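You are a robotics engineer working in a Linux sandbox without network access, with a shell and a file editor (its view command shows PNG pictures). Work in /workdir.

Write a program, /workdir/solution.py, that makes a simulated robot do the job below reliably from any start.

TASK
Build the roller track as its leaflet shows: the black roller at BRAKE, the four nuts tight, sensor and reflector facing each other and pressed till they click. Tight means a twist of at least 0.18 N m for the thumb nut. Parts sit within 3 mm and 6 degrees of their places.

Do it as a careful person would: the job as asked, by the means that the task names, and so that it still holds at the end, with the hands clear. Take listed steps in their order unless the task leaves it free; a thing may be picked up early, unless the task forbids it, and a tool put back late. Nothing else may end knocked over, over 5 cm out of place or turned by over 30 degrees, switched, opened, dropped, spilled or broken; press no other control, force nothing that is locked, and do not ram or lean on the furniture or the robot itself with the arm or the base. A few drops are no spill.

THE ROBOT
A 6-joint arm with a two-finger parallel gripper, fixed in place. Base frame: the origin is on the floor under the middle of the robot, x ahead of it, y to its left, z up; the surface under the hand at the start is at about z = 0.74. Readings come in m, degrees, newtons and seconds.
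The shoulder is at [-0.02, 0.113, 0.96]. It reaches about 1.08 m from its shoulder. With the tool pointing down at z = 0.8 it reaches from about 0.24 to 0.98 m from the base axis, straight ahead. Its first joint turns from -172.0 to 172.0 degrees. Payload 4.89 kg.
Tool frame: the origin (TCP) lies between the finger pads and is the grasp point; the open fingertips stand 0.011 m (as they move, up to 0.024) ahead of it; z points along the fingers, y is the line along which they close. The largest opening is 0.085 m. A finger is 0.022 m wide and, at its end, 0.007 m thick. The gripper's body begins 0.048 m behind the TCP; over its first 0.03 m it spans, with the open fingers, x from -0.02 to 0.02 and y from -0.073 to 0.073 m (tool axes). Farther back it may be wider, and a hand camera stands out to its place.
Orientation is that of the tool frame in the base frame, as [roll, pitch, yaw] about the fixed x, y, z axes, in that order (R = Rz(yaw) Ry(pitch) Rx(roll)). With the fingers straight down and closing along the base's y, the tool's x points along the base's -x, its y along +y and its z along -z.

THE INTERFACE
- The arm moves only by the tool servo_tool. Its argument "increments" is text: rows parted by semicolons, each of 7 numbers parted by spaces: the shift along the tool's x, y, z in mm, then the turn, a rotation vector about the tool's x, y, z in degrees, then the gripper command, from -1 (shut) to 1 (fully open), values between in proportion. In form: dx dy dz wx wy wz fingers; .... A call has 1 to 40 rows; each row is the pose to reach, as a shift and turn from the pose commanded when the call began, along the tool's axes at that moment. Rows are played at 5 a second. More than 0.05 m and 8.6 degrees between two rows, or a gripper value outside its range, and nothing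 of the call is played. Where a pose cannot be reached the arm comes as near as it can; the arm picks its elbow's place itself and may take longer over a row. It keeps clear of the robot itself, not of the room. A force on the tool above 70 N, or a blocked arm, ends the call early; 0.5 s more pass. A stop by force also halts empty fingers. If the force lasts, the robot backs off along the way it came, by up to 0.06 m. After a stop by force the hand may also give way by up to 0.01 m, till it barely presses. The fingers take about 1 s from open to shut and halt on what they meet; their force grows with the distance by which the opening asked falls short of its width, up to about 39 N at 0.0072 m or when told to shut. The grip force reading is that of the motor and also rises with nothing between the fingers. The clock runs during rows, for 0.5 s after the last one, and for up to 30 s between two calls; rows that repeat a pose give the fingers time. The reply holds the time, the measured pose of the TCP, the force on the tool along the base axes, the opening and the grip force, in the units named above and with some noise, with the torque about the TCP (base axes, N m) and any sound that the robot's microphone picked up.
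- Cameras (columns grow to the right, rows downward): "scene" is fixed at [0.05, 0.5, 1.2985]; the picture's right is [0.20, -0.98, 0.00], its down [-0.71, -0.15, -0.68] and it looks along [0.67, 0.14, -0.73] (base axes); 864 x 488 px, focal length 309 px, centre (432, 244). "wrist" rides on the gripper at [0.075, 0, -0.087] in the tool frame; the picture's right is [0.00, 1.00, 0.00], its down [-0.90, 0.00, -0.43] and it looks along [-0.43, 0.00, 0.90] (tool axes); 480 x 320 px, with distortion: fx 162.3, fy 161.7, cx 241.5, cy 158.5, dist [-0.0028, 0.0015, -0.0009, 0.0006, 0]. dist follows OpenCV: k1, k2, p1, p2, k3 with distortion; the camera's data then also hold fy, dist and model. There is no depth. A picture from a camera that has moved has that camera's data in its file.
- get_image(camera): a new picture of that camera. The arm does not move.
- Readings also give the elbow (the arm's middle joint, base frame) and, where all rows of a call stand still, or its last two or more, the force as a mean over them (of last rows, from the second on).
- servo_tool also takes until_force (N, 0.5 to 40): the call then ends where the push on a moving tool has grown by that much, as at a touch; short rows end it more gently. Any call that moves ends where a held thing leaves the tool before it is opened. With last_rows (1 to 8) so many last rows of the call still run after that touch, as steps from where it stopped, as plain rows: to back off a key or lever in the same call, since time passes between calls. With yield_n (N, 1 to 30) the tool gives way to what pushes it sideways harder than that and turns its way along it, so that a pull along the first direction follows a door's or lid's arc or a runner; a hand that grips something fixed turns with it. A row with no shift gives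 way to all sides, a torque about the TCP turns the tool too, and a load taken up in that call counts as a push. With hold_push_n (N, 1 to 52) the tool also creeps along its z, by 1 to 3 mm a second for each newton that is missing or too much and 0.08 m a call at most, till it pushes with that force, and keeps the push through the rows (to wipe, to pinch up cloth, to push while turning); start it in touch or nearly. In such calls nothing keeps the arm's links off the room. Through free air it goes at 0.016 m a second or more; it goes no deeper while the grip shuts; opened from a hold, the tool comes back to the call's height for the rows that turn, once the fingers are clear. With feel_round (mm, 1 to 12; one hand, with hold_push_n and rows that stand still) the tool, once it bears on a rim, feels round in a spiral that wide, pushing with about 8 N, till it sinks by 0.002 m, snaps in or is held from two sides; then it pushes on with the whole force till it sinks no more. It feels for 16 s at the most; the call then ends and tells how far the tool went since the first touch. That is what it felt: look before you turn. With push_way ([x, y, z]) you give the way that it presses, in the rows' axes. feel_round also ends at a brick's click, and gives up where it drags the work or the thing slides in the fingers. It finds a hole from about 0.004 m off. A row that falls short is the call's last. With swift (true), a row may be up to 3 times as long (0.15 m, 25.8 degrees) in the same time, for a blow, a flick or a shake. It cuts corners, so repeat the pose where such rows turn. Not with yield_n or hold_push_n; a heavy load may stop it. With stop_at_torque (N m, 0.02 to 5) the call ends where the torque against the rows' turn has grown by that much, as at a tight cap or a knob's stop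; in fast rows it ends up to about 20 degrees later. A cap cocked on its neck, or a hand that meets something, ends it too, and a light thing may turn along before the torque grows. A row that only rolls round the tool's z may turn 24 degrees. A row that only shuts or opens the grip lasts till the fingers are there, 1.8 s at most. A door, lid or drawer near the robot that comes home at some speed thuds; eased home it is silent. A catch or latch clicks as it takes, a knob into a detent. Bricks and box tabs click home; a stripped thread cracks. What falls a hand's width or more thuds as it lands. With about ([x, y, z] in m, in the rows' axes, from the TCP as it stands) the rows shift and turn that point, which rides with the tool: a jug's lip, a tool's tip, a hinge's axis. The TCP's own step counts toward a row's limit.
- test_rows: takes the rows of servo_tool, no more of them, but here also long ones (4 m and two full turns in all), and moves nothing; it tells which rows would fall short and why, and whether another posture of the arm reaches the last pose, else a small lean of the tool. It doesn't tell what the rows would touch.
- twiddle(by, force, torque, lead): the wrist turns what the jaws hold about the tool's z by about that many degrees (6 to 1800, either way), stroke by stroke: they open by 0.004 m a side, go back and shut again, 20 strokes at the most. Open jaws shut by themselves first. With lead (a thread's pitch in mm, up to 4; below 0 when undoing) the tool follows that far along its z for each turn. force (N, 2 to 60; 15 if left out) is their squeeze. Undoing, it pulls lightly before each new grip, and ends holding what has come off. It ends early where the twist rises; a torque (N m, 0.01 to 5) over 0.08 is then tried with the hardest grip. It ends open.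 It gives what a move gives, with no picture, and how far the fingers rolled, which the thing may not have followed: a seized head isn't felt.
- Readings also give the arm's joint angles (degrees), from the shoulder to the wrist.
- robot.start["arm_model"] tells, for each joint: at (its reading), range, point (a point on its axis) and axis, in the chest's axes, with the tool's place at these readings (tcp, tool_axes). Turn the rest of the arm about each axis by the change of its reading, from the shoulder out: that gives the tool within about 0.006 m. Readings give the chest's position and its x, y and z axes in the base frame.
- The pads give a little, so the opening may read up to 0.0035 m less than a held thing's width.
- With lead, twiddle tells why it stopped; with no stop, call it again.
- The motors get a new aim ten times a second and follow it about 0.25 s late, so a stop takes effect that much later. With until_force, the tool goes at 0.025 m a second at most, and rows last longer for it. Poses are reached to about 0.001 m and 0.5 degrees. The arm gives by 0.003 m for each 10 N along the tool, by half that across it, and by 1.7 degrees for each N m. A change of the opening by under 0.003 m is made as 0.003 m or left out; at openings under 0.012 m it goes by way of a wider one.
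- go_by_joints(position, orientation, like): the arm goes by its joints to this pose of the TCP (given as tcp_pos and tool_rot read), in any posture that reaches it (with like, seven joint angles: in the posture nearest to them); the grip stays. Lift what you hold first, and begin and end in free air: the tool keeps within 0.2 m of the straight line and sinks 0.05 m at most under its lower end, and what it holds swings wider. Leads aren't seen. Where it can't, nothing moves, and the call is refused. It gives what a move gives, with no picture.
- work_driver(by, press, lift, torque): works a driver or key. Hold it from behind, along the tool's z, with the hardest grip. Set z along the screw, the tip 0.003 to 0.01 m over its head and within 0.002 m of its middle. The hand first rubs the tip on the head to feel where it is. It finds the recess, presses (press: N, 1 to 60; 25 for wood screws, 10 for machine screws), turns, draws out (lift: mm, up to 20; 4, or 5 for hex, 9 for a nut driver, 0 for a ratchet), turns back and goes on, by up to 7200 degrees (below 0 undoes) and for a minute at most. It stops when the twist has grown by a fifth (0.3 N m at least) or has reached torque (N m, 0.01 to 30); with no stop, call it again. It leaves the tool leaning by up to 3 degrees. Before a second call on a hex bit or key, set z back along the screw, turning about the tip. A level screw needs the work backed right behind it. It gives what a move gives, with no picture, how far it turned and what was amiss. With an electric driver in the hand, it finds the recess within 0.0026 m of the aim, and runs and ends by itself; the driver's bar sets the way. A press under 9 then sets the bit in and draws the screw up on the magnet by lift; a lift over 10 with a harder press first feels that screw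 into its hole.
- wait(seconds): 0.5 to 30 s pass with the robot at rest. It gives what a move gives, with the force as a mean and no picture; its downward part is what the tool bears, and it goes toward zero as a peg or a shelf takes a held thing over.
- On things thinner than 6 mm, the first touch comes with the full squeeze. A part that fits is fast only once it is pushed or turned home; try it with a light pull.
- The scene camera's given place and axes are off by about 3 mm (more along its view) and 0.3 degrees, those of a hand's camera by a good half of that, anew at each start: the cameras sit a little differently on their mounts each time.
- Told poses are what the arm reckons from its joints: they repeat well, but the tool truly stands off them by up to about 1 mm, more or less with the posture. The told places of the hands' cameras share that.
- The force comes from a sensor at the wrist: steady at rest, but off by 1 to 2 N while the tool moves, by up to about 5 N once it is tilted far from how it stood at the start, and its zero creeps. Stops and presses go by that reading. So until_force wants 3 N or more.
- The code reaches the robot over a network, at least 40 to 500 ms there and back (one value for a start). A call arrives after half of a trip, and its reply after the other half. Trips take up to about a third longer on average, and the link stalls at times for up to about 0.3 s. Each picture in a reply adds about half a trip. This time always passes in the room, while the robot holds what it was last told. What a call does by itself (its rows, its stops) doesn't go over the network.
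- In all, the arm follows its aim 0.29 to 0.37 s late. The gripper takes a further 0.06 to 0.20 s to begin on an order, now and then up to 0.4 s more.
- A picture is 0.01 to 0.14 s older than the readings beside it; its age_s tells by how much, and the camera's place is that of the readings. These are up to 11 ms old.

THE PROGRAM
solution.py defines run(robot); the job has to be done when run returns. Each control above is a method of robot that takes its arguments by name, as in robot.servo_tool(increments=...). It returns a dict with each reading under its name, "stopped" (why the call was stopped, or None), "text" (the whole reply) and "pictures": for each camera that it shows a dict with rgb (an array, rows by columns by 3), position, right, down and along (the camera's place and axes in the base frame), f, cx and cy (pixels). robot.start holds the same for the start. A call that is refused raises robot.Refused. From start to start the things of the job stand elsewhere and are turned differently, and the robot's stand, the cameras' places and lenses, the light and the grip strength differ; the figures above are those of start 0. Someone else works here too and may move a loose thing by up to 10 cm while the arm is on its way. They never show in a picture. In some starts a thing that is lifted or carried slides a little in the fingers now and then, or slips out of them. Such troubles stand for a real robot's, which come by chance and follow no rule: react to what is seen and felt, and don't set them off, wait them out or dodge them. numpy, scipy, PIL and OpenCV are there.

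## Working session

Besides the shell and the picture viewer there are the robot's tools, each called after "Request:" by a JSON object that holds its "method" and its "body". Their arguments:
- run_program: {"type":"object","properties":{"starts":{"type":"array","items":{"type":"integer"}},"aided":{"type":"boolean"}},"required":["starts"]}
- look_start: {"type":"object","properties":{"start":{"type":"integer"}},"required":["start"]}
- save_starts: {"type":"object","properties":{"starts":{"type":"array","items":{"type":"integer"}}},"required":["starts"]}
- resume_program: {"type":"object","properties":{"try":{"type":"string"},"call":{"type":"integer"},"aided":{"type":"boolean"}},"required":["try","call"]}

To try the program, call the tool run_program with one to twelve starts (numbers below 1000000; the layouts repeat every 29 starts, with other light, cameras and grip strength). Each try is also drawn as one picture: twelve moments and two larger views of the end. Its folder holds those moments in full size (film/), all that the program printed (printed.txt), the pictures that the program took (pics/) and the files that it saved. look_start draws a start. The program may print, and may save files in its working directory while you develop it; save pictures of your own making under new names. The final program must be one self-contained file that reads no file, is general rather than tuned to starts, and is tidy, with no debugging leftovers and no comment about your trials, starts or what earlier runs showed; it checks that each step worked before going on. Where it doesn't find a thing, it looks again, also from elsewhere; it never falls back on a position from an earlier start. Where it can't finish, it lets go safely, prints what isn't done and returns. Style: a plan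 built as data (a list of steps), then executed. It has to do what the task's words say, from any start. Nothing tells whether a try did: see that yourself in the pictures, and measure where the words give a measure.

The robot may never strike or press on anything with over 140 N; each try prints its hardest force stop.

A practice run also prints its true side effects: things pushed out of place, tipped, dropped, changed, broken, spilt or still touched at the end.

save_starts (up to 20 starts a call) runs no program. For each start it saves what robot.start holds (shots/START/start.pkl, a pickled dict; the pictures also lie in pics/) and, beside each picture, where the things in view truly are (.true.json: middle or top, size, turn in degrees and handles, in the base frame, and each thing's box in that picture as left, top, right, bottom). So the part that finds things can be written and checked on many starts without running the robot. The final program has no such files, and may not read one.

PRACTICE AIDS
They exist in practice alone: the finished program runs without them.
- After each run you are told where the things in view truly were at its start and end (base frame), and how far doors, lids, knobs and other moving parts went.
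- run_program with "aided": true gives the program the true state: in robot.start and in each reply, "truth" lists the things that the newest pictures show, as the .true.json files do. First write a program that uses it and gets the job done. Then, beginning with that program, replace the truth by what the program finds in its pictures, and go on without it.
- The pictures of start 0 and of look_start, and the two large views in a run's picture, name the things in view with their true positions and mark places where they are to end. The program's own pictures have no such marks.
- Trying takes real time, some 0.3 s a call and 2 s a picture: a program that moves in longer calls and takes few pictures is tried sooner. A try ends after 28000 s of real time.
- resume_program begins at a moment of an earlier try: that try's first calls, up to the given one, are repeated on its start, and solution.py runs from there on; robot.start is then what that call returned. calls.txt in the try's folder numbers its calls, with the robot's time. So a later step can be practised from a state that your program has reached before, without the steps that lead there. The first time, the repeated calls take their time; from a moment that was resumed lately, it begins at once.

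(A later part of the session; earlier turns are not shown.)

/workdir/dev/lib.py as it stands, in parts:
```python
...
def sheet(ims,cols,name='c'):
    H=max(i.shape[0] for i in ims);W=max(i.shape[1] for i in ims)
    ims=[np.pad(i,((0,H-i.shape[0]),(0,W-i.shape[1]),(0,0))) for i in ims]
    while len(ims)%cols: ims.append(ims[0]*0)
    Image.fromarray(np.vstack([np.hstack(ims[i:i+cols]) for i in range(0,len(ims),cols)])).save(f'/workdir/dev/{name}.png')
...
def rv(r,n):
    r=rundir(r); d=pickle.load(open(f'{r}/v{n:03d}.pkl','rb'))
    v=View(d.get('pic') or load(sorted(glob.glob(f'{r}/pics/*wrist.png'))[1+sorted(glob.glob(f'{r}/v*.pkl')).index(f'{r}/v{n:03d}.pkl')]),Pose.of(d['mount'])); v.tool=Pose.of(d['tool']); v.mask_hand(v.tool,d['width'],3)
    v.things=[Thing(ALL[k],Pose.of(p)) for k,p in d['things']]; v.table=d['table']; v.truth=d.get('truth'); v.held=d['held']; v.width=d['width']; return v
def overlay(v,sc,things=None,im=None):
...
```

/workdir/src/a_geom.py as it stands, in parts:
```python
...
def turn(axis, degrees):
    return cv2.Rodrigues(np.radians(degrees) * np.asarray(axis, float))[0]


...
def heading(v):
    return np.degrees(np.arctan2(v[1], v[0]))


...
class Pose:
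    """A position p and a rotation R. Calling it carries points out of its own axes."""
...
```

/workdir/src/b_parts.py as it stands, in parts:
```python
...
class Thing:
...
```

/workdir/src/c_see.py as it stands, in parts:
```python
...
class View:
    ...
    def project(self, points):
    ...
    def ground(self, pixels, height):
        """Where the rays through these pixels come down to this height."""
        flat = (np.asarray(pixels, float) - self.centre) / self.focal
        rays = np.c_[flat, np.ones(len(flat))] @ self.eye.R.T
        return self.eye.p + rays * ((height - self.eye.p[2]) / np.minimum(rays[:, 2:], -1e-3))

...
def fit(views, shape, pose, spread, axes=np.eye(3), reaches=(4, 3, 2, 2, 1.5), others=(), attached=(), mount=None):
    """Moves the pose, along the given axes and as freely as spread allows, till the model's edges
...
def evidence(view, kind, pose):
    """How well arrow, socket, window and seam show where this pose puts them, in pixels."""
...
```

```bash
cd /workdir; cat src/d_arm.py src/e_bench.py src/z_debug.py; cat dev/lg.py dev/ov.py dev/build.py; ls runs | tail -20
```

```text
# ---------------------------------------------------------------------------------------------
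# Moving
# ---------------------------------------------------------------------------------------------

class Arm:
    """Moves the tool along straight lines, within the range of the elbow and the wrist."""

    WRIST, OFFSET, LINK = 242, 134, 100     # TCP to wrist centre, and on to the forearm's end
    STRETCH, ROLL = 812, 168
    TWIST = 0.27                            # N m; a nut counts as tight from 0.18 on

    def __init__(self, robot):
        self.robot, start = robot, robot.start
        self.shoulder = 1000 * np.add(start["chest position"], start["arm_model"]["point"][0])
        self.opening, self.snapped = 85.0, False
        self.note(start)

    def note(self, reply):
        self.reply, self.width = reply, 1000 * reply["grip_width"]
        self.pose = Pose(1000 * np.array(reply["tcp_pos"]),
                         Rotation.from_euler("xyz", reply["tool_rot"], degrees=True).as_matrix())
        self.snapped |= "snap" in reply["text"] or "click" in reply["text"]
        return reply["stopped"]

    def wrist(self, p, z):
        """For a TCP and its z: the first wrist joint's two ends, and the second one's axis."""
        centre = p - self.WRIST * z
        out = centre - self.shoulder
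        side = turn(Z, heading(out) - np.degrees(np.arcsin(min(self.OFFSET / np.hypot(*out[:2]), 1)))) @ Y
        axis = unit(np.cross(z, side))
        return centre - self.LINK * axis - np.outer((self.OFFSET, 0), side), axis

    def posture(self, pose):
        """How far the arm is stretched, and the last joint's angle."""
        x, z = pose.R[:, 0], pose.R[:, 2]
        ends, axis = self.wrist(pose.p, z)
        return np.linalg.norm(ends[0] - self.shoulder), np.degrees(np.arctan2(np.cross(x, axis) @ z, -axis @ x))

    def reaches(self, *poses):
        return all(220 < stretch < self.STRETCH and abs(roll) < self.ROLL for stretch, roll in map(self.posture, poses))

    def drawn_in(self, pose):
        """The pose, brought toward the shoulder as far as it takes to reach it."""
        excess = max(self.posture(pose)[0] - self.STRETCH, 0)
        return pose + 1.08 * excess * unit((self.shoulder - pose.p) * (1, 1, 0))

    def path(self, start, goal, step):
        """The poses of the rows. The last joint turns evenly, so it never passes its limits."""
        rolls = self.posture(start)[1], self.posture(goal)[1]

        def between(t):
            p, z = start.p + t * (goal.p - start.p), unit(start.R[:, 2] + t * (goal.R[:, 2] - start.R[:, 2]))
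            x = turn(z, rolls[0] + t * (rolls[1] - rolls[0])) @ -self.wrist(p, z)[1]
            return self.drawn_in(Pose(p, np.c_[x, np.cross(z, x), z]))

        rows = 1
        while True:
            poses = [between(k / rows) for k in range(1, rows)] + [goal]
            steps = np.array([(a.inv * b).six for a, b in zip([start] + poses, poses)])
            worst = np.max(np.linalg.norm(steps.reshape(-1, 2, 3), axis=2) / (step, 7.5))
            if worst <= 1:
                return poses
            rows = max(rows + 1, int(rows * worst))

    def play(self, poses, **options):
        """Plays the poses as rows; tells why they were stopped, or None."""
        for i in range(0, len(poses), 40):
            rows = [[*(self.pose.inv * pose).six, self.opening / 42.5 - 1] for pose in poses[i:i + 40]]
            text = "; ".join(" ".join(f"{value:.3f}" for value in row) for row in rows)
            if self.note(self.robot.servo_tool(increments=text, **options)):
                break
        return self.reply["stopped"]

    def through(self, *goals, step=35, **options):
        poses = []
        for start, goal in zip((self.pose,) + goals, goals):
            poses += self.path(start, goal, step)
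        return self.play(poses + poses[-1:], **options)

    def move(self, *goals, **options):
        """A move on which nothing is to be met."""
        if self.through(*goals, **options):
            raise Trouble(self.reply["stopped"])
        if np.linalg.norm(self.pose.p - goals[-1].p) > 15:
            raise Trouble("the arm didn't get where it was sent")

    def touch(self, goal, force=6, step=2):
        """Goes slowly toward the goal till the tool meets something; tells whether it did."""
        return bool(self.through(goal, step=step, until_force=force))

    def fingers(self, opening):
        self.opening = float(np.clip(opening, 0, 85))
        self.play([self.pose])

    def feel_round(self):
        """Spirals round under a light push downward, till the held part sinks in."""
        self.play([self.pose] * 5, hold_push_n=12, feel_round=3, push_way=(-self.pose.R[2]).tolist())

    def twiddle(self, degrees):
        """Screws the nut between the fingers down; tells why it stopped, or None."""
        stopped = self.note(self.robot.twiddle(by=degrees, force=15, torque=self.TWIST, lead=1))
        self.opening = self.width
        return stopped


# ---------------------------------------------------------------------------------------------
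# What stands where
# ---------------------------------------------------------------------------------------------

class Bench:
    """The frame, the parts on and round it, and the part in the hand, as last seen."""

    def __init__(self, arm):
        self.arm, self.mount, self.table = arm, Pose(), TABLE_HEIGHT
        self.camera = arm.pose.inv * View(arm.robot.start["pictures"]["wrist"]).told
        self.frame = None
        self.front = None       # the frame's first pose, with its y pointing away from the robot
        self.loose, self.fixtures = [], []
        self.mounted = {}       # seat: pose in the frame's axes
        self.held = None        # its pose is in the tool's axes

    def picture(self):
        view = View(self.arm.robot.get_image(camera="wrist")["pictures"]["wrist"], self.mount)
        view.tool = view.told * self.camera.inv
        view.mask_hand(view.tool, self.arm.width, 7 if self.front is None else 3)
        return view

    def facing(self, target, azimuth, distance, tilt=0):
        """The tool's pose that has the target in the middle of the picture."""
        R = down(azimuth) @ turn(Y, tilt)
        return Pose(target - R @ self.camera(distance * Z), R)

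    def toward_robot(self):
        return heading(-self.front.R[:, 1])

    def on_frame(self, but=None):
        return [Thing(seat.kind, self.frame * pose) for seat, pose in self.mounted.items() if seat is not but]

    def in_hand(self, view):
        return [Thing(self.held.kind, view.tool * self.held.pose)] if self.held else []

    def cradle_under(self, thing):
        return [other for other in self.fixtures
                if other.kind is CRADLE and np.linalg.norm(other.pose.p - thing.pose.p) < 25]

    def obstacles(self, but=None):
        left_out = [but, *self.cradle_under(but)] if but else []
        things = [Thing(TRACK, self.frame)] + self.on_frame() + self.loose + self.fixtures
        return [thing for thing in things if thing not in left_out]

    def clearance(self, tool, opening, obstacles):
        """How near the hand and the wrist come to the table or to an obstacle."""
        points = tool(hand_points(round(opening)))
        joint = self.arm.wrist(tool.p, tool.R[:, 2])[0]
        least = min(points[:, 2].min() - self.table + 1.5, joint[:, 2].min() - self.table - 65)
        for thing in obstacles:
            shape = thing.kind.shape
            least = min(least, shape.distance(thing.pose.inv(points)), shape.distance(thing.pose.inv(joint)) - 65)
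        return least

    def measure_frame(self, view):
        """Follows the frame, which can slide; tells whether it was found."""
        close_fitting = [Thing(seat.kind, pose) for seat, pose in self.mounted.items() if seat.kind not in ROLLERS]
        others = [thing for thing in self.on_frame() if thing.kind in ROLLERS] + self.in_hand(view)
        guesses = [self.frame * Pose((x, y, 0)) for x, y in product((0, -4, 4), repeat=2)]
        pose, agreement = best_fit(view, FRAME, guesses, (5, 5, 0.1, 0.02, 0.02, 0.5), 0.72,
                                   others=others, attached=close_fitting)
        if agreement > 0.55:
            self.frame = Pose([*pose.p[:2], self.table], turn(Z, heading(pose.R[:, 0])))
        self.agreement = agreement  #D
        return agreement > 0.55

    def shows(self, view, seat, place):
        """Whether the picture has the seat's part at this place in the frame's axes."""
        kind, place = seat.kind, self.frame * place
        others = [Thing(TRACK, self.frame)] + self.on_frame(but=seat)
        pose, agreement, _ = fit([view], kind.shape, place, (2, 2, 2, 1, 1, 1), self.frame.R, others=others)
        off = np.abs((place.inv * pose).six)
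        log("  shows", round(agreement, 2), round(colour_share(view, kind, pose), 2), fmt((place.inv * pose).six))  #D
        return agreement > 0.55 and colour_share(view, kind, pose) > 0.5 and np.all(off < (3, 3, 2.5, 4, 4, 4))

    def measure_held(self, view):
        """Measures how the part sits in the fingers, where it can slide and tip."""
        kind, pads = self.held.kind, Pose(15 * Z)
        slips = sorted(product(range(-15, 16, 5), (0, -9, 9, -18, 18) if kind.play[4] else (0,)),
                       key=lambda slip: abs(slip[0]) + abs(slip[1]) / 2)
        guesses = [view.tool * Pose(pads.p + x * X, turn(Y, tip)) * pads.inv * self.held.pose for x, tip in slips]
        pose, agreement = best_fit(view, kind.shape, guesses, kind.play, kind.clarity, axes=view.tool.R)
        self.held.pose = view.tool.inv * pose
        self.share = colour_share(view, kind, pose)  #D
        return agreement

    def observe(self):
        """Takes a picture and brings what is known of the loose parts up to date."""
        view = self.picture()
        covering = [Thing(TRACK, self.frame)] + self.on_frame() + self.in_hand(view)
        hidden = view.cover([thing.pose(c) for thing in covering for c in thing.kind.shape.corners], 2)
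        for thing in list(self.loose):
            kind = thing.kind
            points = thing.pose(kind.shape.edges(thing.pose.inv(view.eye.p))[0])
            if view.at(view.free & ~hidden, points).mean() > 0.5 and angle(thing.pose.p - view.eye.p, -Z) < 55:
                others = covering + [other for other in self.loose if other is not thing
                                     and np.linalg.norm(other.pose.p - thing.pose.p) < 90]
                pose, agreement, _ = fit([view], kind.shape, thing.pose, kind.spread, others=others)
                if agreement < 0.5 or colour_share(view, kind, pose, others) < 0.45:
                    self.loose.remove(thing)
                    continue
                distance = np.linalg.norm(pose.p - view.eye.p)
                if distance < 1.3 * thing.seen_from:
                    thing.pose, thing.seen_from, thing.score = pose, distance, agreement
        for thing in self.loose:
            hidden |= view.outline(thing.kind.shape, thing.pose, 2)
        for kind in KINDS:
            self.loose += [thing for thing in detect(view, kind, self.table, hidden) if self.plausible(thing)]
        return view

    def plausible(self, thing):
        """Whether a find lies at arm's length, before the leaflet, and where nothing else does."""
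        x, y, _ = self.front.inv(thing.pose.p)
        return (np.hypot(*(thing.pose.p - self.arm.shoulder)[:2]) < 1150 and y < (130 if abs(x) < 215 else 260)
                and all(np.linalg.norm(thing.pose.p - other.pose.p) > 14 for other in self.loose))




# ---- debug ----
import time, pickle, traceback, functools
np.set_printoptions(precision=2, suppress=True, linewidth=200)
LOG = open("log.txt", "a", buffering=1)
DBG = dict(calls=0, view=None, depth=0)
def log(*a): print(*a, file=LOG)
def fmt(v): return "[" + " ".join(f"{x:.2f}" for x in np.ravel(v)) + "]"
class Spy:
    def __init__(s, r): s.r = r; s.start = r.start; s.Refused = r.Refused
    def __getattr__(s, n):
        def call(**k):
            DBG["calls"] += 1
            d = getattr(s.r, n)(**k)
            if n != "get_image":
                b = DBG["b"].bench; F = b.frame or Pose()
                extra = [l for l in d["text"].split("\n") if l.split(":")[0] not in ("clock", "tcp_pos", "tool_rot", "force", "ft_torque", "grip_width", "grasp_force", "joint angles", "elbow", "chest position", "chest axes", "mean force") and not l.startswith("joints allow")]
                log(f"   #{DBG['calls']} t{d['clock']:.0f} {n[:5]}", {a: v for a, v in k.items() if a != "increments"} or "", k.get("increments", "").count(";") + 1, "p", fmt(F.inv(1000 * np.array(d["tcp_pos"]))), "F", np.round(F.R.T @ d["force"], 1), "w", round(1000 * d["grip_width"], 1), "|".join(extra).replace("the force on the tool changed by as much as was asked; the commanded pose now lies on the row's line, as far along as the tool got","touch"))
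                DBG["t"] = d["clock"]
            else: DBG["truth"] = d.get("truth"); DBG["pic"] = d["pictures"]["wrist"]
            return d
        return call
def flush_view():
    v = DBG["view"]
    if v is None: return
    DBG["view"] = None; b = DBG["b"].bench
    th = ([Thing(TRACK, b.frame)] + b.on_frame() if b.frame else []) + b.loose + b.in_hand(v)
    pickle.dump(dict(pic=v.pic, truth=v.truth, mount=b.mount.six, table=b.table, tool=v.tool.six, width=v.width, held=b.held is not None, things=[(t.kind.name, t.pose.six) for t in th]), open(f"v{v.n:03d}.pkl", "wb"))
def wrapm(cls, name, after=None, before=None):
    f = getattr(cls, name)
    @functools.wraps(f)
    def g(self, *a, **k):
        if before: before(self, *a, **k)
        t = time.process_time(); r = f(self, *a, **k); DBG["dt"] = time.process_time() - t
        if after: after(self, r, *a, **k)
        return r
    setattr(cls, name, g)
def _pic(b, v): v.n = DBG["calls"]; v.width = b.arm.width; v.pic = DBG['pic']; v.truth = DBG['truth']; DBG["view"] = v; log(f"   #{v.n} picture")
wrapm(Bench, "picture", _pic, lambda b: flush_view())
wrapm(Arm, "play", None, lambda *a, **k: flush_view())
wrapm(Arm, "through", lambda s, r, *g, **k: log("        err", fmt((g[-1].inv * s.pose).six)))
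wrapm(Bench, "measure_frame", lambda b, r, v: log("  frame", round(b.agreement, 2), fmt(b.frame.six[[0, 1, 5]])))
wrapm(Bench, "measure_held", lambda b, r, v: log("  held", round(r, 2), round(b.share, 2), fmt(np.r_[b.held.pose.p - DBG["h"].p, Pose(R=b.held.pose.R @ DBG["h"].R.T).six[3:]])), lambda b, v: DBG.update(h=b.held.pose))
def _obs(b, v):
    desc = lambda t: f"{t.kind.name}{np.round(b.front.inv(t.pose.p)).astype(int)}{t.score:.2f}{tuple(float(x) for x in getattr(t, 'dbg', ()))}"
    log(f"  observe {DBG['dt']:.1f}s", len(b.loose), "new:", *[desc(t) for t in b.loose if t not in DBG["l"]], "gone:", *[desc(t) for t in DBG["l"] if t not in b.loose])
wrapm(Bench, "observe", _obs, lambda b: DBG.update(l=list(b.loose)))
wrapm(Builder, "calibrate", lambda s, r: log(" mount", fmt(s.bench.mount.six), "table", round(s.bench.table, 2), fmt(s.bench.frame.six)))
wrapm(Builder, "route", lambda s, r, thing, *a: log(f" route {DBG['dt']:.1f}s", thing.kind.name, np.round(s.bench.front.inv(thing.pose.p)), r and [(round(angle((p * g.tool).R[:, 2], -Z)), round(s.arm.posture(p * g.tool)[1]), g.cost) for p, g in r]))
for _n in ("mount", "take", "insert", "put_down", "study", "survey", "draw_frame_near", "free_spot", "check", "recover", "tighten", "press", "find_frame"):
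    wrapm(Builder, _n, None, lambda s, *a, _n=_n, **k: log(" " + _n, *[x.kind.name for x in a if isinstance(x, Seat)]))
wrapm(Builder, "__init__", lambda s, r, robot: DBG.update(b=s))
_att = attitudes
def attitudes(*a):
    r = _att(*a); log("  attitudes", [(round(t.score), np.round(t.pose.R[2]).astype(int).tolist()) for t in r[:4]]); return r
_ti = Trouble.__init__
def _tinit(s, *a): _ti(s, *a); log("!! TROUBLE", *a)
Trouble.__init__ = _tinit
ONLY = None
if ONLY:
    _plan = plan
    def plan(): return [s for s in _plan() if len(s) < 3 or any(o in s[0] for o in ONLY)]
_run = run
def run(robot):
    try: _run(Spy(robot))
    except Exception: log(traceback.format_exc()); print(traceback.format_exc()[-600:])
    flush_view(); log("END", DBG.get("t"), DBG["calls"], time.process_time())
import sys,re,glob
# lg.py run  from to (call numbers) | T before after (around troubles) 
r=sys.argv[1]; r=sorted(glob.glob('/workdir/runs/'+(r if '_' in r else '*_start'+r)))[-1]
L=[l.rstrip() for l in open(r+'/log.txt') if not l.startswith('        err') or '-e' in sys.argv]
def short(l):
    l=l.replace("{'until_force': ","{uf").replace('servo','s').replace('the commanded pose is now the measured one','').replace('stopped in row','stop').replace('  ',' ')
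    return re.sub(r'(\.\d)\d',r'\1',l)[:330] if l.lstrip().startswith('#') else l[:330]
if sys.argv[2]=='T':
    b,a=int(sys.argv[3]),int(sys.argv[4]); T=[i for i,l in enumerate(L) if l.startswith('!!')][:int(sys.argv[5]) if len(sys.argv)>5 and sys.argv[5][0]!='-' else 99]
    idx=sorted({j for i in T for j in range(max(0,i-b),min(len(L),i+a+1))})
    for k,j in enumerate(idx):
        if k and idx[k-1]!=j-1: print('...')
        print(short(L[j]))
else:
    n=0
    for l in L:
        m=re.match(r'\s+#(\d+)',l)
        if m: n=int(m.group(1))
        if int(sys.argv[2])<=n<=int(sys.argv[3]): print(short(l))
from lib import *
# ov.py scale cols run:n[c|r][@x0,y0,x1,y1] ...
sc=float(sys.argv[1]); ims=[]; run=None; crop=None
for a in sys.argv[3:]:
    if '@' in a: a,c=a.split('@'); crop=[int(int(x)*sc) for x in c.split(',')] if c else None
    if ':' in a: run,a=a.split(':')
    v=rv(run,int(a.rstrip('cr')))
    im=overlay(v,sc,[] if a[-1] in 'rc' else None,classes(v) if a[-1]=='c' else None)
    if crop: im=im[crop[1]:crop[3],crop[0]:crop[2]].copy()
    cv2.putText(im,f'{run}:{a}',(3,14),0,.5,(255,0,255),1); ims.append(im)
sheet(ims,int(sys.argv[2]))
import glob,sys
final=len(sys.argv)>1 and sys.argv[1]=='final'
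s=''.join(open(f).read() for f in sorted(glob.glob('/workdir/src/[a-y]_*.py')))
if final: s=''.join(l for l in s.splitlines(True) if not l.rstrip().endswith('#D'))
else:
    s+=open('/workdir/src/z_debug.py').read()
    if len(sys.argv)>1: s=s.replace('ONLY = None','ONLY = '+repr(sys.argv[1:]))
compile(s,'solution.py','exec'); open('/workdir/solution.py','w').write(s); print(len(s.splitlines()),'lines')
008_start0
009_start0
009_start3
010_start0
010_start1
010_start2
010_start3
010_start4
010_start5
011_start1
012_start6
012_start7
012_start8
012_start9
013_start6
013_start7
013_start8
014_start10
014_start11
014_start8
```

```bash
cd /workdir/dev; for s in 10 11 8; do echo "--- $s"; grep -v '^   #\|^        err' ../runs/014_start$s/log.txt | grep -v '^  frame\|^  observe\|^  held' | cut -c1-170; done
```

```text
--- 10
== find the frame
 find_frame
== calibrate the camera
 mount [-0.28 -0.48 3.51 0.02 0.04 0.01] table 739.65 [674.41 529.73 739.65 0.00 0.00 -46.30]
== find the parts
 survey
== bring the frame within reach
 draw_frame_near
== put on the reflector
 mount reflector
 study
 study
  attitudes [(25, [0, 0, 1]), (-172, [0, 0, 1])]
  attitudes [(6, [0, 0, 1]), (-282, [0, 0, -1])]
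 route 0.0s reflector [222. -59.  21.] [(2, -46, 0.0), (0, -15, 0.0)]
 take
 insert reflector
 check reflector
  shows 1.0 0.86 [-0.01 0.35 -0.83 -0.75 -0.40 -0.11]
== click the reflector home
 press reflector
 check reflector
  shows 0.85 0.85 [0.08 0.07 -0.26 -0.53 -0.07 -0.02]
== put on the sensor
 mount sensor
 study
  attitudes [(27, [1, 0, 0]), (9, [-1, 0, 0])]
  attitudes [(-2, [1, 0, 0]), (-39, [-1, 0, 0])]
 route 0.0s sensor [319. -57.  11.] None
 free_spot
 route 1.0s sensor [319. -57.  11.] [(46, -138, 0.0), (45, 10, 0.0), (0, 100, 0.0), (0, -19, 0.0)]
 take
 put_down
 study
  attitudes [(30, [0, 0, 1]), (-87, [0, 0, -1])]
  attitudes [(-12, [0, 0, 1]), (-169, [0, 0, -1])]
 route 0.0s sensor [ 201. -199.   21.] [(1, 97, 0.0), (0, -19, 0.0)]
 take
 insert sensor
 check sensor
  shows 0.71 0.92 [-0.65 -1.68 2.18 -1.30 0.89 -0.50]
== click the sensor home
 press sensor
 check sensor
  shows 0.79 0.95 [-0.36 -0.01 0.12 -0.42 0.99 -0.16]
== clear the hand
END 235.3 123 7.296584427
--- 11
== find the frame
 find_frame
== calibrate the camera
 mount [0.79 -0.50 -3.05 -0.04 0.07 -0.04] table 740.56 [592.64 493.00 740.56 0.00 0.00 -41.39]
== find the parts
 survey
== bring the frame within reach
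 draw_frame_near
== put on the reflector
 mount reflector
 study
 study
  attitudes [(27, [0, -1, 0]), (15, [0, -1, 0])]
  attitudes [(-17, [0, -1, 0]), (-68, [0, -1, 0])]
 route 0.0s reflector [359. -94.  12.] None
 free_spot
 route 1.6s reflector [359. -94.  12.] [(45, -121, 0.0), (45, -14, 0.0), (0, 168, 0.0), (0, -19, 0.0)]
 take
!! TROUBLE stopped in row 8: the held thing left the tool; the commanded pose is now the measured one
 recover
 mount reflector
 study
 study
  attitudes [(26, [0, -1, 0]), (13, [0, -1, 0])]
  attitudes [(-19, [0, -1, 0]), (-60, [0, -1, 0])]
 route 0.0s reflector [355. -92.  12.] None
 free_spot
 route 1.1s reflector [355. -92.  12.] [(35, 56, 0.0), (55, 7, 0.0), (0, 18, 0.0), (0, -19, 0.0)]
 take
 put_down
 study
  attitudes [(21, [0, 0, 1]), (-77, [0, 0, -1])]
  attitudes [(-18, [0, 0, 1]), (-108, [0, 0, -1])]
 route 0.0s reflector [-200. -201.   22.] [(0, 13, 0.0), (0, -19, 0.0)]
 take
 insert reflector
 check reflector
  shows 0.9 0.79 [0.36 -0.52 -1.78 -0.48 -0.00 -0.13]
== click the reflector home
 press reflector
 check reflector
  shows 1.0 0.77 [-0.06 -0.24 -1.40 -0.48 0.07 0.14]
== put on the sensor
 mount sensor
 study
  attitudes [(39, [1, 0, 0]), (17, [-1, 0, 0])]
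  attitudes [(-10, [1, 0, 0]), (-49, [-1, 0, 0])]
 route 0.0s sensor [ 212. -129.   11.] None
 free_spot
 route 2.6s sensor [ 212. -129.   11.] [(1, -22, 0.0), (0, 18, 0.0), (45, 20, 0.0), (45, 50, 0.0), (0, -12, 0.0), (0, -24, 0.0)]
 take
 put_down
 study
  attitudes [(15, [1, 0, 0]), (12, [-1, 0, 0])]
  attitudes [(-18, [1, 0, 0]), (-72, [1, 0, 0])]
 route 0.0s sensor [-200. -200.   11.] None
 free_spot
 route 1.5s sensor [-200. -200.   11.] [(46, 21, 0.0), (45, 44, 0.0), (0, -21, 0.0), (0, -24, 0.0)]
 take
 put_down
 study
  attitudes [(11, [0, 0, 1]), (-55, [0, 0, -1])]
  attitudes [(-1, [0, 0, 1]), (-89, [0, 0, -1])]
 route 0.0s sensor [ 181. -200.   22.] [(0, -24, 0.0), (0, -24, 0.0)]
 take
 insert sensor
 check sensor
  shows 0.84 0.94 [0.20 -0.67 -0.08 0.11 -1.13 0.30]
== click the sensor home
 press sensor
 check sensor
  shows 0.8 0.9 [-0.02 0.04 -0.31 -0.04 -0.20 0.05]
== clear the hand
END 374.3 179 16.051363746
--- 8
== find the frame
 find_frame
== calibrate the camera
 mount [1.10 0.83 -2.60 -0.07 0.06 -0.03] table 740.27 [676.24 581.60 740.27 0.00 0.00 -44.16]
== find the parts
 survey
== bring the frame within reach
 draw_frame_near
== put on the reflector
 mount reflector
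 study
 study
  attitudes [(22, [0, -1, 0]), (-21, [-1, 0, 0])]
  attitudes [(-49, [0, -1, 0]), (-83, [-1, 0, 0])]
  attitudes [(-92, [0, -1, 0]), (-175, [-1, 0, 0])]
 route 0.0s reflector [338. -53.  12.] None
 free_spot
 route 1.8s reflector [338. -53.  12.] [(1, 20, 0.0), (0, 22, 0.0), (45, 12, 0.0), (45, 23, 0.0), (0, 22, 0.0), (0, 165, 0.0)]
 take
 put_down
 study
  attitudes [(20, [0, -1, 0]), (-33, [-1, 0, 0])]
  attitudes [(-53, [0, -1, 0]), (-92, [0, -1, 0])]
 route 0.0s reflector [-241. -220.   11.] None
 free_spot
 route 1.1s reflector [-241. -220.   11.] [(46, 11, 0.0), (45, 10, 0.0), (0, 10, 0.0), (0, 165, 0.0)]
 take
 put_down
 study
  attitudes [(-2, [0, 0, 1]), (-56, [0, 0, -1])]
  attitudes [(-69, [0, 0, 1]), (-105, [0, 0, -1])]
 route 0.0s reflector [ 258. -202.   22.] [(1, 7, 0.0), (0, 165, 0.0)]
 take
 insert reflector
 check reflector
  shows 0.83 0.94 [0.69 1.13 -0.37 0.35 -0.46 0.16]
== click the reflector home
 press reflector
 check reflector
  shows 0.57 0.7 [-0.46 -0.39 -0.98 -0.07 0.27 0.19]
== put on the sensor
 mount sensor
 study
  attitudes [(23, [1, 0, 0]), (16, [-1, 0, 0])]
  attitudes [(-20, [1, 0, 0]), (-33, [-1, 0, 0])]
  attitudes [(-77, [1, 0, 0]), (-170, [-1, 0, 0])]
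 route 0.0s sensor [ 240. -118.   11.] None
 free_spot
 route 1.1s sensor [ 240. -118.   11.] [(36, 35, 0.0), (55, -7, 0.0), (0, 82, 0.0), (0, -19, 0.0)]
 take
!! TROUBLE the fingers missed the sensor
 recover
 mount sensor
 study
 study
  attitudes [(25, [1, 0, 0]), (7, [-1, 0, 0])]
  attitudes [(-21, [1, 0, 0]), (-37, [-1, 0, 0])]
  attitudes [(-79, [1, 0, 0]), (-170, [-1, 0, 0])]
 route 0.0s sensor [315. -96.  11.] None
 free_spot
 route 2.2s sensor [315. -96.  11.] [(1, 48, 0.0), (0, 22, 0.0), (45, 12, 0.0), (45, -8, 0.0), (0, 82, 0.0), (0, -19, 0.0)]
 take
 put_down
 study
  attitudes [(26, [1, 0, 0]), (7, [-1, 0, 0])]
  attitudes [(-27, [1, 0, 0]), (-122, [1, 0, 0])]
 route 0.0s sensor [-241. -220.   11.] None
 free_spot
 route 1.3s sensor [-241. -220.   11.] [(45, 11, 0.0), (45, -17, 0.0), (0, 73, 0.0), (0, -19, 0.0)]
 take
 put_down
 study
  attitudes [(-10, [0, 0, 1]), (-29, [0, 0, -1])]
  attitudes [(-78, [0, 0, -1]), (-80, [0, 0, -1])]
  attitudes [(-116, [0, 0, -1]), (-121, [0, 0, -1])]
 route 0.0s sensor [ 259. -142.   22.] None
 free_spot
 route 3.9s sensor [ 259. -142.   22.] [(44, -106, 0.0), (45, 23, 0.0), (45, 12, 0.0), (45, 23, 0.0), (0, 22, 0.0), (0, -19, 0.0)]
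 take
 put_down
 study
 study
  attitudes [(21, [0, -1, 0]), (16, [0, -1, 0])]
  attitudes [(-24, [0, -1, 0]), (-53, [0, -1, 0])]
 study
  attitudes [(26, [0, -1, 0]), (11, [0, -1, 0])]
  attitudes [(-44, [0, -1, 0]), (-77, [0, -1, 0])]
  attitudes [(-95, [0, -1, 0]), (-95, [0, -1, 0])]
 route 0.0s sensor [-243. -227.   13.] None
 free_spot
 route 1.0s sensor [-243. -227.   13.] [(48, 23, 0.0), (35, 31, 0.0), (0, 43, 0.0), (0, 161, 0.0)]
 take
 put_down
 study
  attitudes [(-2, [0, 0, 1]), (-18, [0, 0, -1])]
  attitudes [(-59, [0, 0, -1]), (-61, [0, 0, -1])]
  attitudes [(-131, [0, 0, 1]), (-152, [0, 0, -1])]
 route 0.0s sensor [ 256. -142.   22.] [(1, 38, 0.0), (0, 161, 0.0)]
 take
 insert sensor
 check sensor
  shows 0.57 0.84 [-0.65 -0.33 -0.41 -0.36 1.01 0.32]
== click the sensor home
 press sensor
 check sensor
  shows 0.91 0.81 [-1.69 -0.52 0.39 -0.47 0.82 -0.38]
== clear the hand
END 713.5 272 29.50132489
```

```bash
cd /workdir/dev; grep -n 'attitudes\|picture\|TROUBLE\| study' ../runs/014_start8/log.txt | awk -F: '{print $2 $3}' | tr '\n' ' ' | sed 's/picture//g; s/  */ /g' | cut -c1-3000; cat t10.py; cat t11.py; cat lib.py
```

```text
 #2 #4 #6 #8 #10 #12 #14 #16 #18 #20 #28 study #30 study #32 attitudes [(22, [0, -1, 0]), (-21, [-1, 0, 0])] #34 attitudes [(-49, [0, -1, 0]), (-83, [-1, 0, 0])] #36 attitudes [(-92, [0, -1, 0]), (-175, [-1, 0, 0])] #38 #40 #46 #48 study #54 attitudes [(20, [0, -1, 0]), (-33, [-1, 0, 0])] #56 attitudes [(-53, [0, -1, 0]), (-92, [0, -1, 0])] #58 #60 #66 #68 study #74 attitudes [(-2, [0, 0, 1]), (-56, [0, 0, -1])] #76 attitudes [(-69, [0, 0, 1]), (-105, [0, 0, -1])] #78 #84 #86 #93 #95 #112 study #114 attitudes [(23, [1, 0, 0]), (16, [-1, 0, 0])] #116 attitudes [(-20, [1, 0, 0]), (-33, [-1, 0, 0])] #118 attitudes [(-77, [1, 0, 0]),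 (-170, [-1, 0, 0])] #120 #122 !! TROUBLE the fingers missed the sensor #132 #134 study #136 study #138 attitudes [(25, [1, 0, 0]), (7, [-1, 0, 0])] #140 attitudes [(-21, [1, 0, 0]), (-37, [-1, 0, 0])] #142 attitudes [(-79, [1, 0, 0]), (-170, [-1, 0, 0])] #144 #146 #152 #154 study #160 attitudes [(26, [1, 0, 0]), (7, [-1, 0, 0])] #162 attitudes [(-27, [1, 0, 0]), (-122, [1, 0, 0])] #164 #166 #172 #174 study #180 attitudes [(-10, [0, 0, 1]), (-29, [0, 0, -1])] #182 attitudes [(-78, [0, 0, -1]), (-80, [0, 0, -1])] #184 attitudes [(-116, [0, 0, -1]), (-121, [0, 0, -1])] #186 #188 #194 #196 study #202 study #204 attitudes [(21, [0, -1, 0]), (16, [0, -1, 0])] #206 attitudes [(-24, [0, -1, 0]), (-53, [0, -1, 0])] #208 study #210 attitudes [(26, [0, -1, 0]), (11, [0, -1, 0])] #212 attitudes [(-44, [0, -1, 0]), (-77, [0, -1, 0])] #214 attitudes [(-95, [0, -1, 0]), (-95, [0, -1, 0])] #216 #218 #224 #226 study #232 attitudes [(-2, [0, 0, 1]), (-18, [0, 0, -1])] #234 attitudes [(-59, [0, 0, -1]), (-61, [0, 0, -1])] #236 attitudes [(-131, [0, 0, 1]), (-152, [0, 0, -1])] #238 #244 #246 #253 #255 #271 
from lib import *
import re
for r in sys.argv[1:]:
    L=open(rundir(r)+'/log.txt').read().split('\n'); groups=[]
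    for i,l in enumerate(L):
        if l.startswith(' study'): groups.append([])
        if l.startswith('  attitudes'): groups[-1].append(int([x for x in L[i-3:i] if 'picture' in x][-1].split()[0][1:]))
    for g in groups:
        if not g: continue
        vs=[rv(r,n) for n in g]; c=vs[0].ground([vs[0].centre],vs[0].table+10)[0]
        t=min([t for t in vs[0].things if t.kind.faces],key=lambda t:np.linalg.norm(t.pose.p-c))
        t0=time.time(); D=detect(vs[0],t.kind,vs[0].table,np.zeros_like(vs[0].free)); dt=time.time()-t0
        if not D: print(g,'none'); continue
        d=D[0]; out=f'{g[0]} {t.kind.name[:3]} det {d.score:.2f} {np.round(d.pose.R[2]).astype(int)} {np.linalg.norm(d.pose.p-t.pose.p):.0f}mm {dt:.1f}s'
        for k in range(1,min(len(g),2)+1): out+=' | '+' '.join(f'{round(x.score)}{np.round(x.pose.R[2]).astype(int)}'.replace(' ','') for x in attitudes(vs[:k],d,vs[0].table)[:3])
        print(out)
from lib import *
ims=[]
for a in sys.argv[1:]:
    if ':' in a: r,a=a.split(':')
    v=rv(r,int(a)); c=v.ground([v.centre],v.table+10)[0]
    t=min([t for t in v.things if t.kind.faces],key=lambda t:np.linalg.norm(t.pose.p-c))
    d=detect(v,t.kind,v.table,np.zeros_like(v.free))[0]; A=attitudes([v],d,v.table)
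    x,y=(v.project(d.pose.p)-26).astype(int)
    for th in ([],[d],A[:1]):
        im=overlay(v,5,th)[5*y:5*y+260,5*x:5*x+260].copy(); cv2.putText(im,a+(f' {th[0].score:.1f} {np.round(th[0].pose.R[2]).astype(int)}' if th else ''),(3,14),0,.5,(255,255,255),1); ims.append(im)
sheet(ims,6)
import glob,pickle,json,time,sys,os
os.environ['OPENBLAS_NUM_THREADS']='1'
from PIL import Image
exec(''.join(open(f).read() for f in sorted(glob.glob('/workdir/src/[a-y]_*.py'))))
np.set_printoptions(precision=2,suppress=True,linewidth=170)
def load(f):
    if f.endswith('.png'):
        p=json.load(open(f[:-4]+'.json')); p['rgb']=np.array(Image.open(f).convert('RGB')); return p
    d=pickle.load(open(f,'rb')); return d['pictures']['wrist']
def toolof(d): return Pose(1000*np.array(d['tcp_pos']),Rotation.from_euler('xyz',d['tool_rot'],degrees=True).as_matrix())
_d=pickle.load(open('/workdir/shots/0/start.pkl','rb')); M0=toolof(_d).inv*View(_d['pictures']['wrist']).told
def wv(f,mount=Pose(),w=85,grow=4):
    v=View(load(f),mount); v.tool=v.told*M0.inv; v.mask_hand(v.tool,w,grow); return v
PAL=dict(table=(120,110,60),grey=(110,120,140),white=(255,255,255),dark=(0,0,0),blue=(0,0,255),red=(255,0,0),orange=(255,130,0),yellow=(255,255,0))
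def classes(v):
    im=np.full(v.rgb.shape,(200,0,200),np.uint8)
    for k,c in PAL.items(): im[v.colours[k]]=c
    im[~v.free]//=2; im[~v.free,1]+=60
    return im
def draw(v,items,sc=2,im=None):
    im=cv2.resize(v.rgb.clip(0,255).astype(np.uint8) if im is None else im,None,fx=sc,fy=sc,interpolation=cv2.INTER_CUBIC)
    for shape,pose in items:
        e=pose.inv(v.eye.p); P,_=shape.edges(e); P=P[~shape.hides(e,P)]
        for p in np.rint((v.project(pose(P))+.5)*sc-.5).astype(int):
            if 0<=p[0]<im.shape[1] and 0<=p[1]<im.shape[0]: im[p[1],p[0]]=(0,255,0)
    return im
def sheet(ims,cols,name='c'):
    H=max(i.shape[0] for i in ims);W=max(i.shape[1] for i in ims)
    ims=[np.pad(i,((0,H-i.shape[0]),(0,W-i.shape[1]),(0,0))) for i in ims]
    while len(ims)%cols: ims.append(ims[0]*0)
    Image.fromarray(np.vstack([np.hstack(ims[i:i+cols]) for i in range(0,len(ims),cols)])).save(f'/workdir/dev/{name}.png')
ALL={k.name:k for k in KINDS+[TRACK]}
def rundir(r): return sorted(glob.glob(f'/workdir/runs/{r}'))[-1] if '_' in r else sorted(glob.glob(f'/workdir/runs/*_start{r}'))[-1]
def rv(r,n):
    r=rundir(r); d=pickle.load(open(f'{r}/v{n:03d}.pkl','rb'))
    v=View(d.get('pic') or load(sorted(glob.glob(f'{r}/pics/*wrist.png'))[1+sorted(glob.glob(f'{r}/v*.pkl')).index(f'{r}/v{n:03d}.pkl')]),Pose.of(d['mount'])); v.tool=Pose.of(d['tool']); v.mask_hand(v.tool,d['width'],3)
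    v.things=[Thing(ALL[k],Pose.of(p)) for k,p in d['things']]; v.table=d['table']; v.truth=d.get('truth'); v.held=d['held']; v.width=d['width']; return v
def overlay(v,sc,things=None,im=None):
    things=v.things if things is None else things
    im=cv2.resize(v.rgb.clip(0,255).astype(np.uint8) if im is None else im,None,fx=sc,fy=sc,interpolation=cv2.INTER_CUBIC)
    for t in things:
        e=t.pose.inv(v.eye.p); P,_=t.kind.shape.edges(e); P=t.pose(P[~t.kind.shape.hides(e,P)])
        P=P[v.at(v.free,P)]
        for o in things:
            if o is not t and len(P): P=P[~o.kind.shape.hides(o.pose.inv(v.eye.p),o.pose.inv(P))]
        for p in np.rint((v.project(P)+.5)*sc-.5).astype(int):
            if 0<=p[0]<im.shape[1] and 0<=p[1]<im.shape[0]: im[p[1],p[0]]=(0,255,0) if t.kind is TRACK else (0,255,255)
    return im
```

```bash
cd /workdir/dev; rm -f c.png; python3 t11.py 014_start8:180 182 184 232 234 236 74 76
```

```text
(no output)
```

View /workdir/dev/c.png

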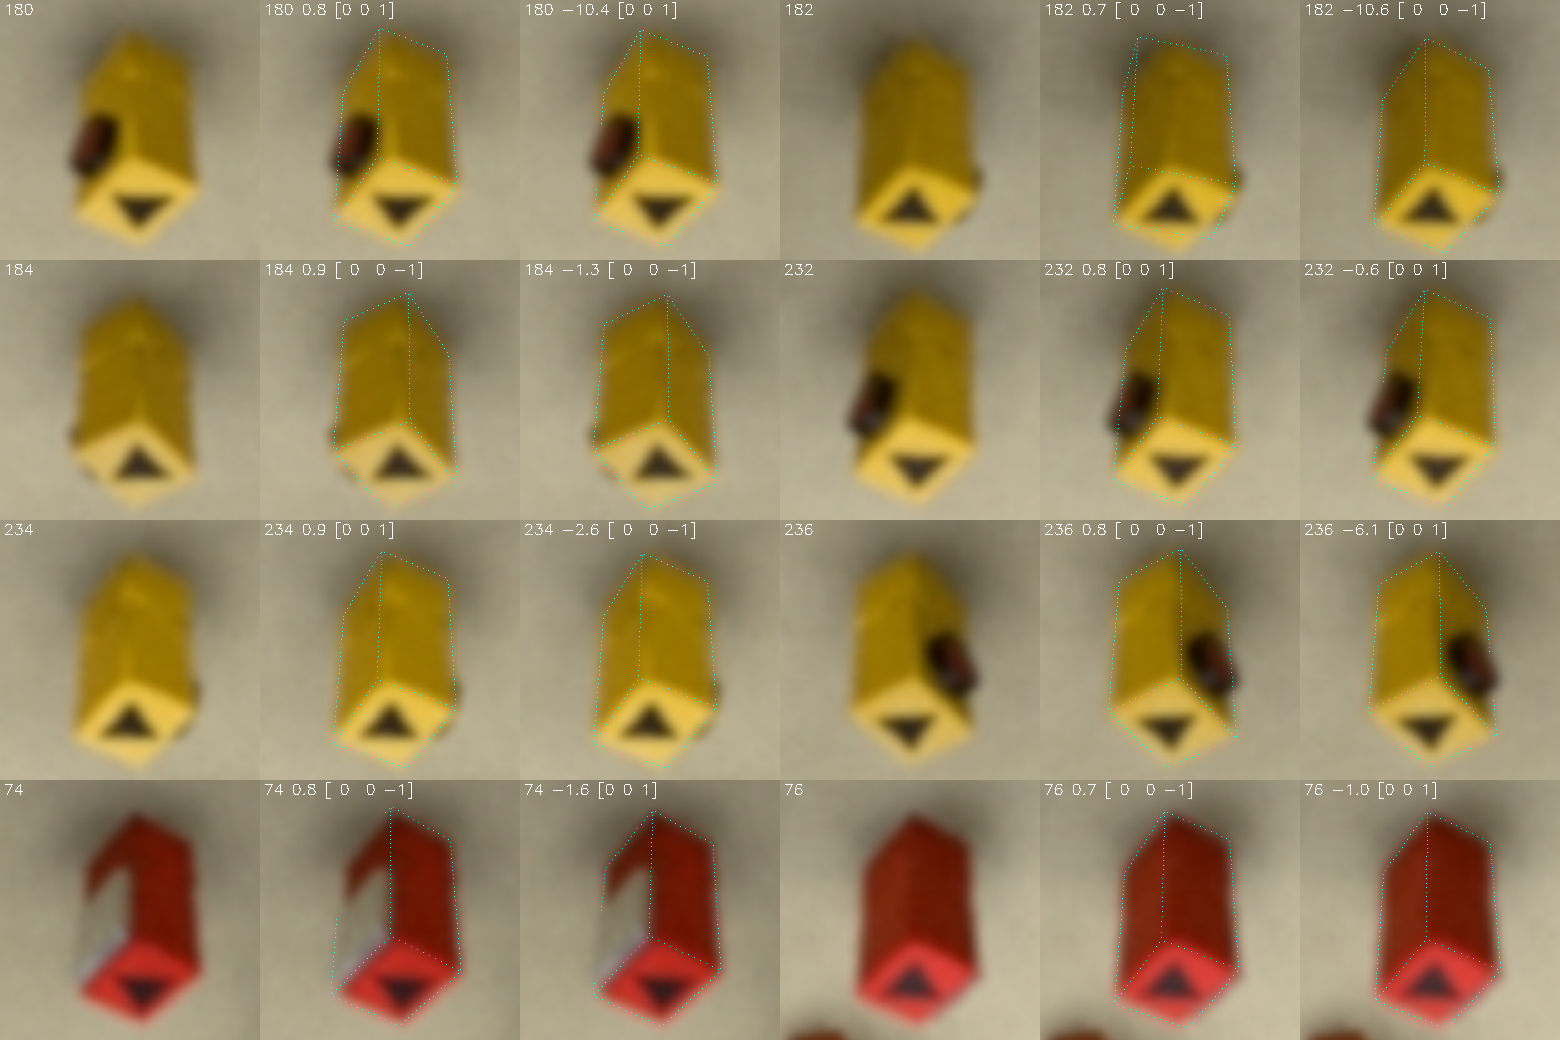

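```bash
cd /workdir/dev; cat > t13.py <<'E'
from lib import *
r=sys.argv[1]
for n in sys.argv[2:]:
    v=rv(r,int(n)); c=v.ground([v.centre],v.table+10)[0]
    t=min([t for t in v.things if t.kind.faces],key=lambda t:np.linalg.norm(t.pose.p-c))
    tr=[x for x in v.truth if t.kind.name in x.get('name','')]
    print(n, tr, t.pose.p, heading(t.pose.R[:,0]), v.eye.p-t.pose.p, heading(v.eye.p-t.pose.p))
    for yaw in range(0,360,30):
        pose=Pose([*t.pose.p[:2],v.table],turn(Z,heading(t.pose.R[:,0])+yaw))*t.kind.rests[0]
        p,a,_=fit([v],t.kind.shape,pose,(9,9,1,2,2,9),reaches=(4,3,2,2,1.5))
        print('  ',yaw,round(heading(p.R[:,0])),p.p,round(a,2),round(evidence(v,t.kind,p)))
E
python3 t13.py 014_start8 180 234
```

```text
180 [{'name': 'light sensor', 'centre': [0.764, 0.296, 0.762], 'size': [0.022, 0.022, 0.044], 'yaw': -150.0, 'tilt': 0, 'foot_top_z': [0.74, 0.784]}] [762.92 296.05 762.27] -140.60436131057008 [ -53.91 -113.95  136.9 ] -115.31888772391154
   0 -141 [763.1  296.41 762.05] 0.86 -62
   30 -109 [763.82 295.55 762.4 ] 0.5 -146
   60 -79 [763.1  297.53 761.55] 0.55 -163
   90 -42 [762.87 295.25 762.01] 0.46 -222
   120 -26 [761.17 293.95 762.99] 0.51 -274
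   150 24 [763.56 296.82 761.52] 0.71 -211
   180 38 [763.15 296.29 762.14] 0.83 -155
   210 72 [763.73 295.57 762.38] 0.48 -219
   240 101 [762.83 297.45 761.74] 0.49 -195
   270 138 [762.87 295.25 762.01] 0.46 -230
   300 154 [761.17 293.95 762.99] 0.51 -229
   330 -159 [763.72 296.37 761.58] 0.64 -68
234 [{'name': 'light sensor', 'centre': [0.759, 0.3, 0.762], 'size': [0.022, 0.022, 0.044], 'yaw': 61.0, 'tilt': 0, 'foot_top_z': [0.74, 0.784]}] [760.8  298.23 762.27] 67.73752318588946 [   8.2  -126.79  137.49] -86.30148162614395
   0 67 [760.74 299.11 761.65] 0.93 -67
   30 99 [761.32 297.83 762.47] 0.38 -107
   60 123 [759.24 297.99 762.  ] 0.48 -96
   90 168 [760.61 297.51 762.  ] 0.49 -162
   120 -180 [760.81 295.69 763.23] 0.52 -184
   150 -121 [760.42 299.24 761.67] 0.69 -101
   180 -113 [760.8  299.09 761.72] 0.91 -84
   210 -80 [761.5  298.01 762.46] 0.5 -90
   240 -57 [759.26 297.98 762.07] 0.51 -164
   270 -12 [760.61 297.51 762.  ] 0.49 -130
   300 0 [760.81 295.69 763.23] 0.52 -152
   330 59 [760.28 299.23 761.55] 0.73 -69
```

```bash
cd /workdir/dev; cat > t14.py <<'E'
from lib import *
ims=[]
for a in sys.argv[1:]:
    if ':' in a: r,a=a.split(':')
    v=rv(r,int(a)); c=v.ground([v.centre],v.table+10)[0]
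    t=min([t for t in v.things if t.kind.faces],key=lambda t:np.linalg.norm(t.pose.p-c))
    tr=[x for x in v.truth if t.kind.name in x.get('name','')][0]
    pose=Pose([*t.pose.p[:2],v.table],turn(Z,tr['yaw']))*t.kind.rests[0]
    p,ag,_=fit([v],t.kind.shape,pose,(9,9,1,0,0,0),reaches=(4,3,2,2,1.5))
    x,y=(v.project(p.p)-26).astype(int); S=10
    print(a,tr['yaw'],tr['tilt'],ag,evidence(v,t.kind,p))
    ims.append(overlay(v,S,[Thing(t.kind,p)])[S*y:S*y+52*S,S*x:S*x+52*S].copy())
sheet(ims,3)
E
grep -B2 attitudes ../runs/014_start10/log.txt | grep picture | tr '\n' ' '; grep -B2 attitudes ../runs/014_start11/log.txt | grep picture | tr '\n' ' '; rm -f c.png; python3 t14.py 014_start8:180 234 76
```

```text
   #24 picture    #26 picture    #64 picture    #66 picture    #84 picture    #86 picture    #24 picture    #26 picture    #46 picture    #48 picture    #66 picture    #68 picture    #103 picture    #105 picture    #123 picture    #125 picture    #143 picture    #145 picture 180 -150.0 0 0.7050404896973136 -53.70395444306268
234 61.0 0 0.7911611872669897 -62.57840895936127Traceback (most recent call last):
  File "/workdir/dev/t14.py", line 7, in <module>
    tr=[x for x in v.truth if t.kind.name in x.get('name','')][0]
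       ~~~~~~~~~~~~~~~~~~~~~~~~~~~~~~~~~~~~~~~~~~~~~~~~~~~~~~~^^^
IndexError: list index out of range
```

View /workdir/dev/c.png

```text
The path /workdir/dev/c.png does not exist. Please provide a valid path.
```

```bash
cd /workdir/dev; rm -f c.png; python3 t14.py 014_start8:180 234 182 014_start10:84 86 014_start11:143
```

```text
180 -150.0 0 0.7050404896973136 -53.70395444306268
234 61.0 0 0.7911611872669897 -62.57840895936127
182 -150.0 0 0.8558339004104093 -57.39448967630892
84 -178.0 0 0.9278291709320637 -24.112389761623962
86 -178.0 0 0.9817363324827268 -30.97096502236134
143 -60.0 0 0.8629583180149994 -27.455967897471503
```

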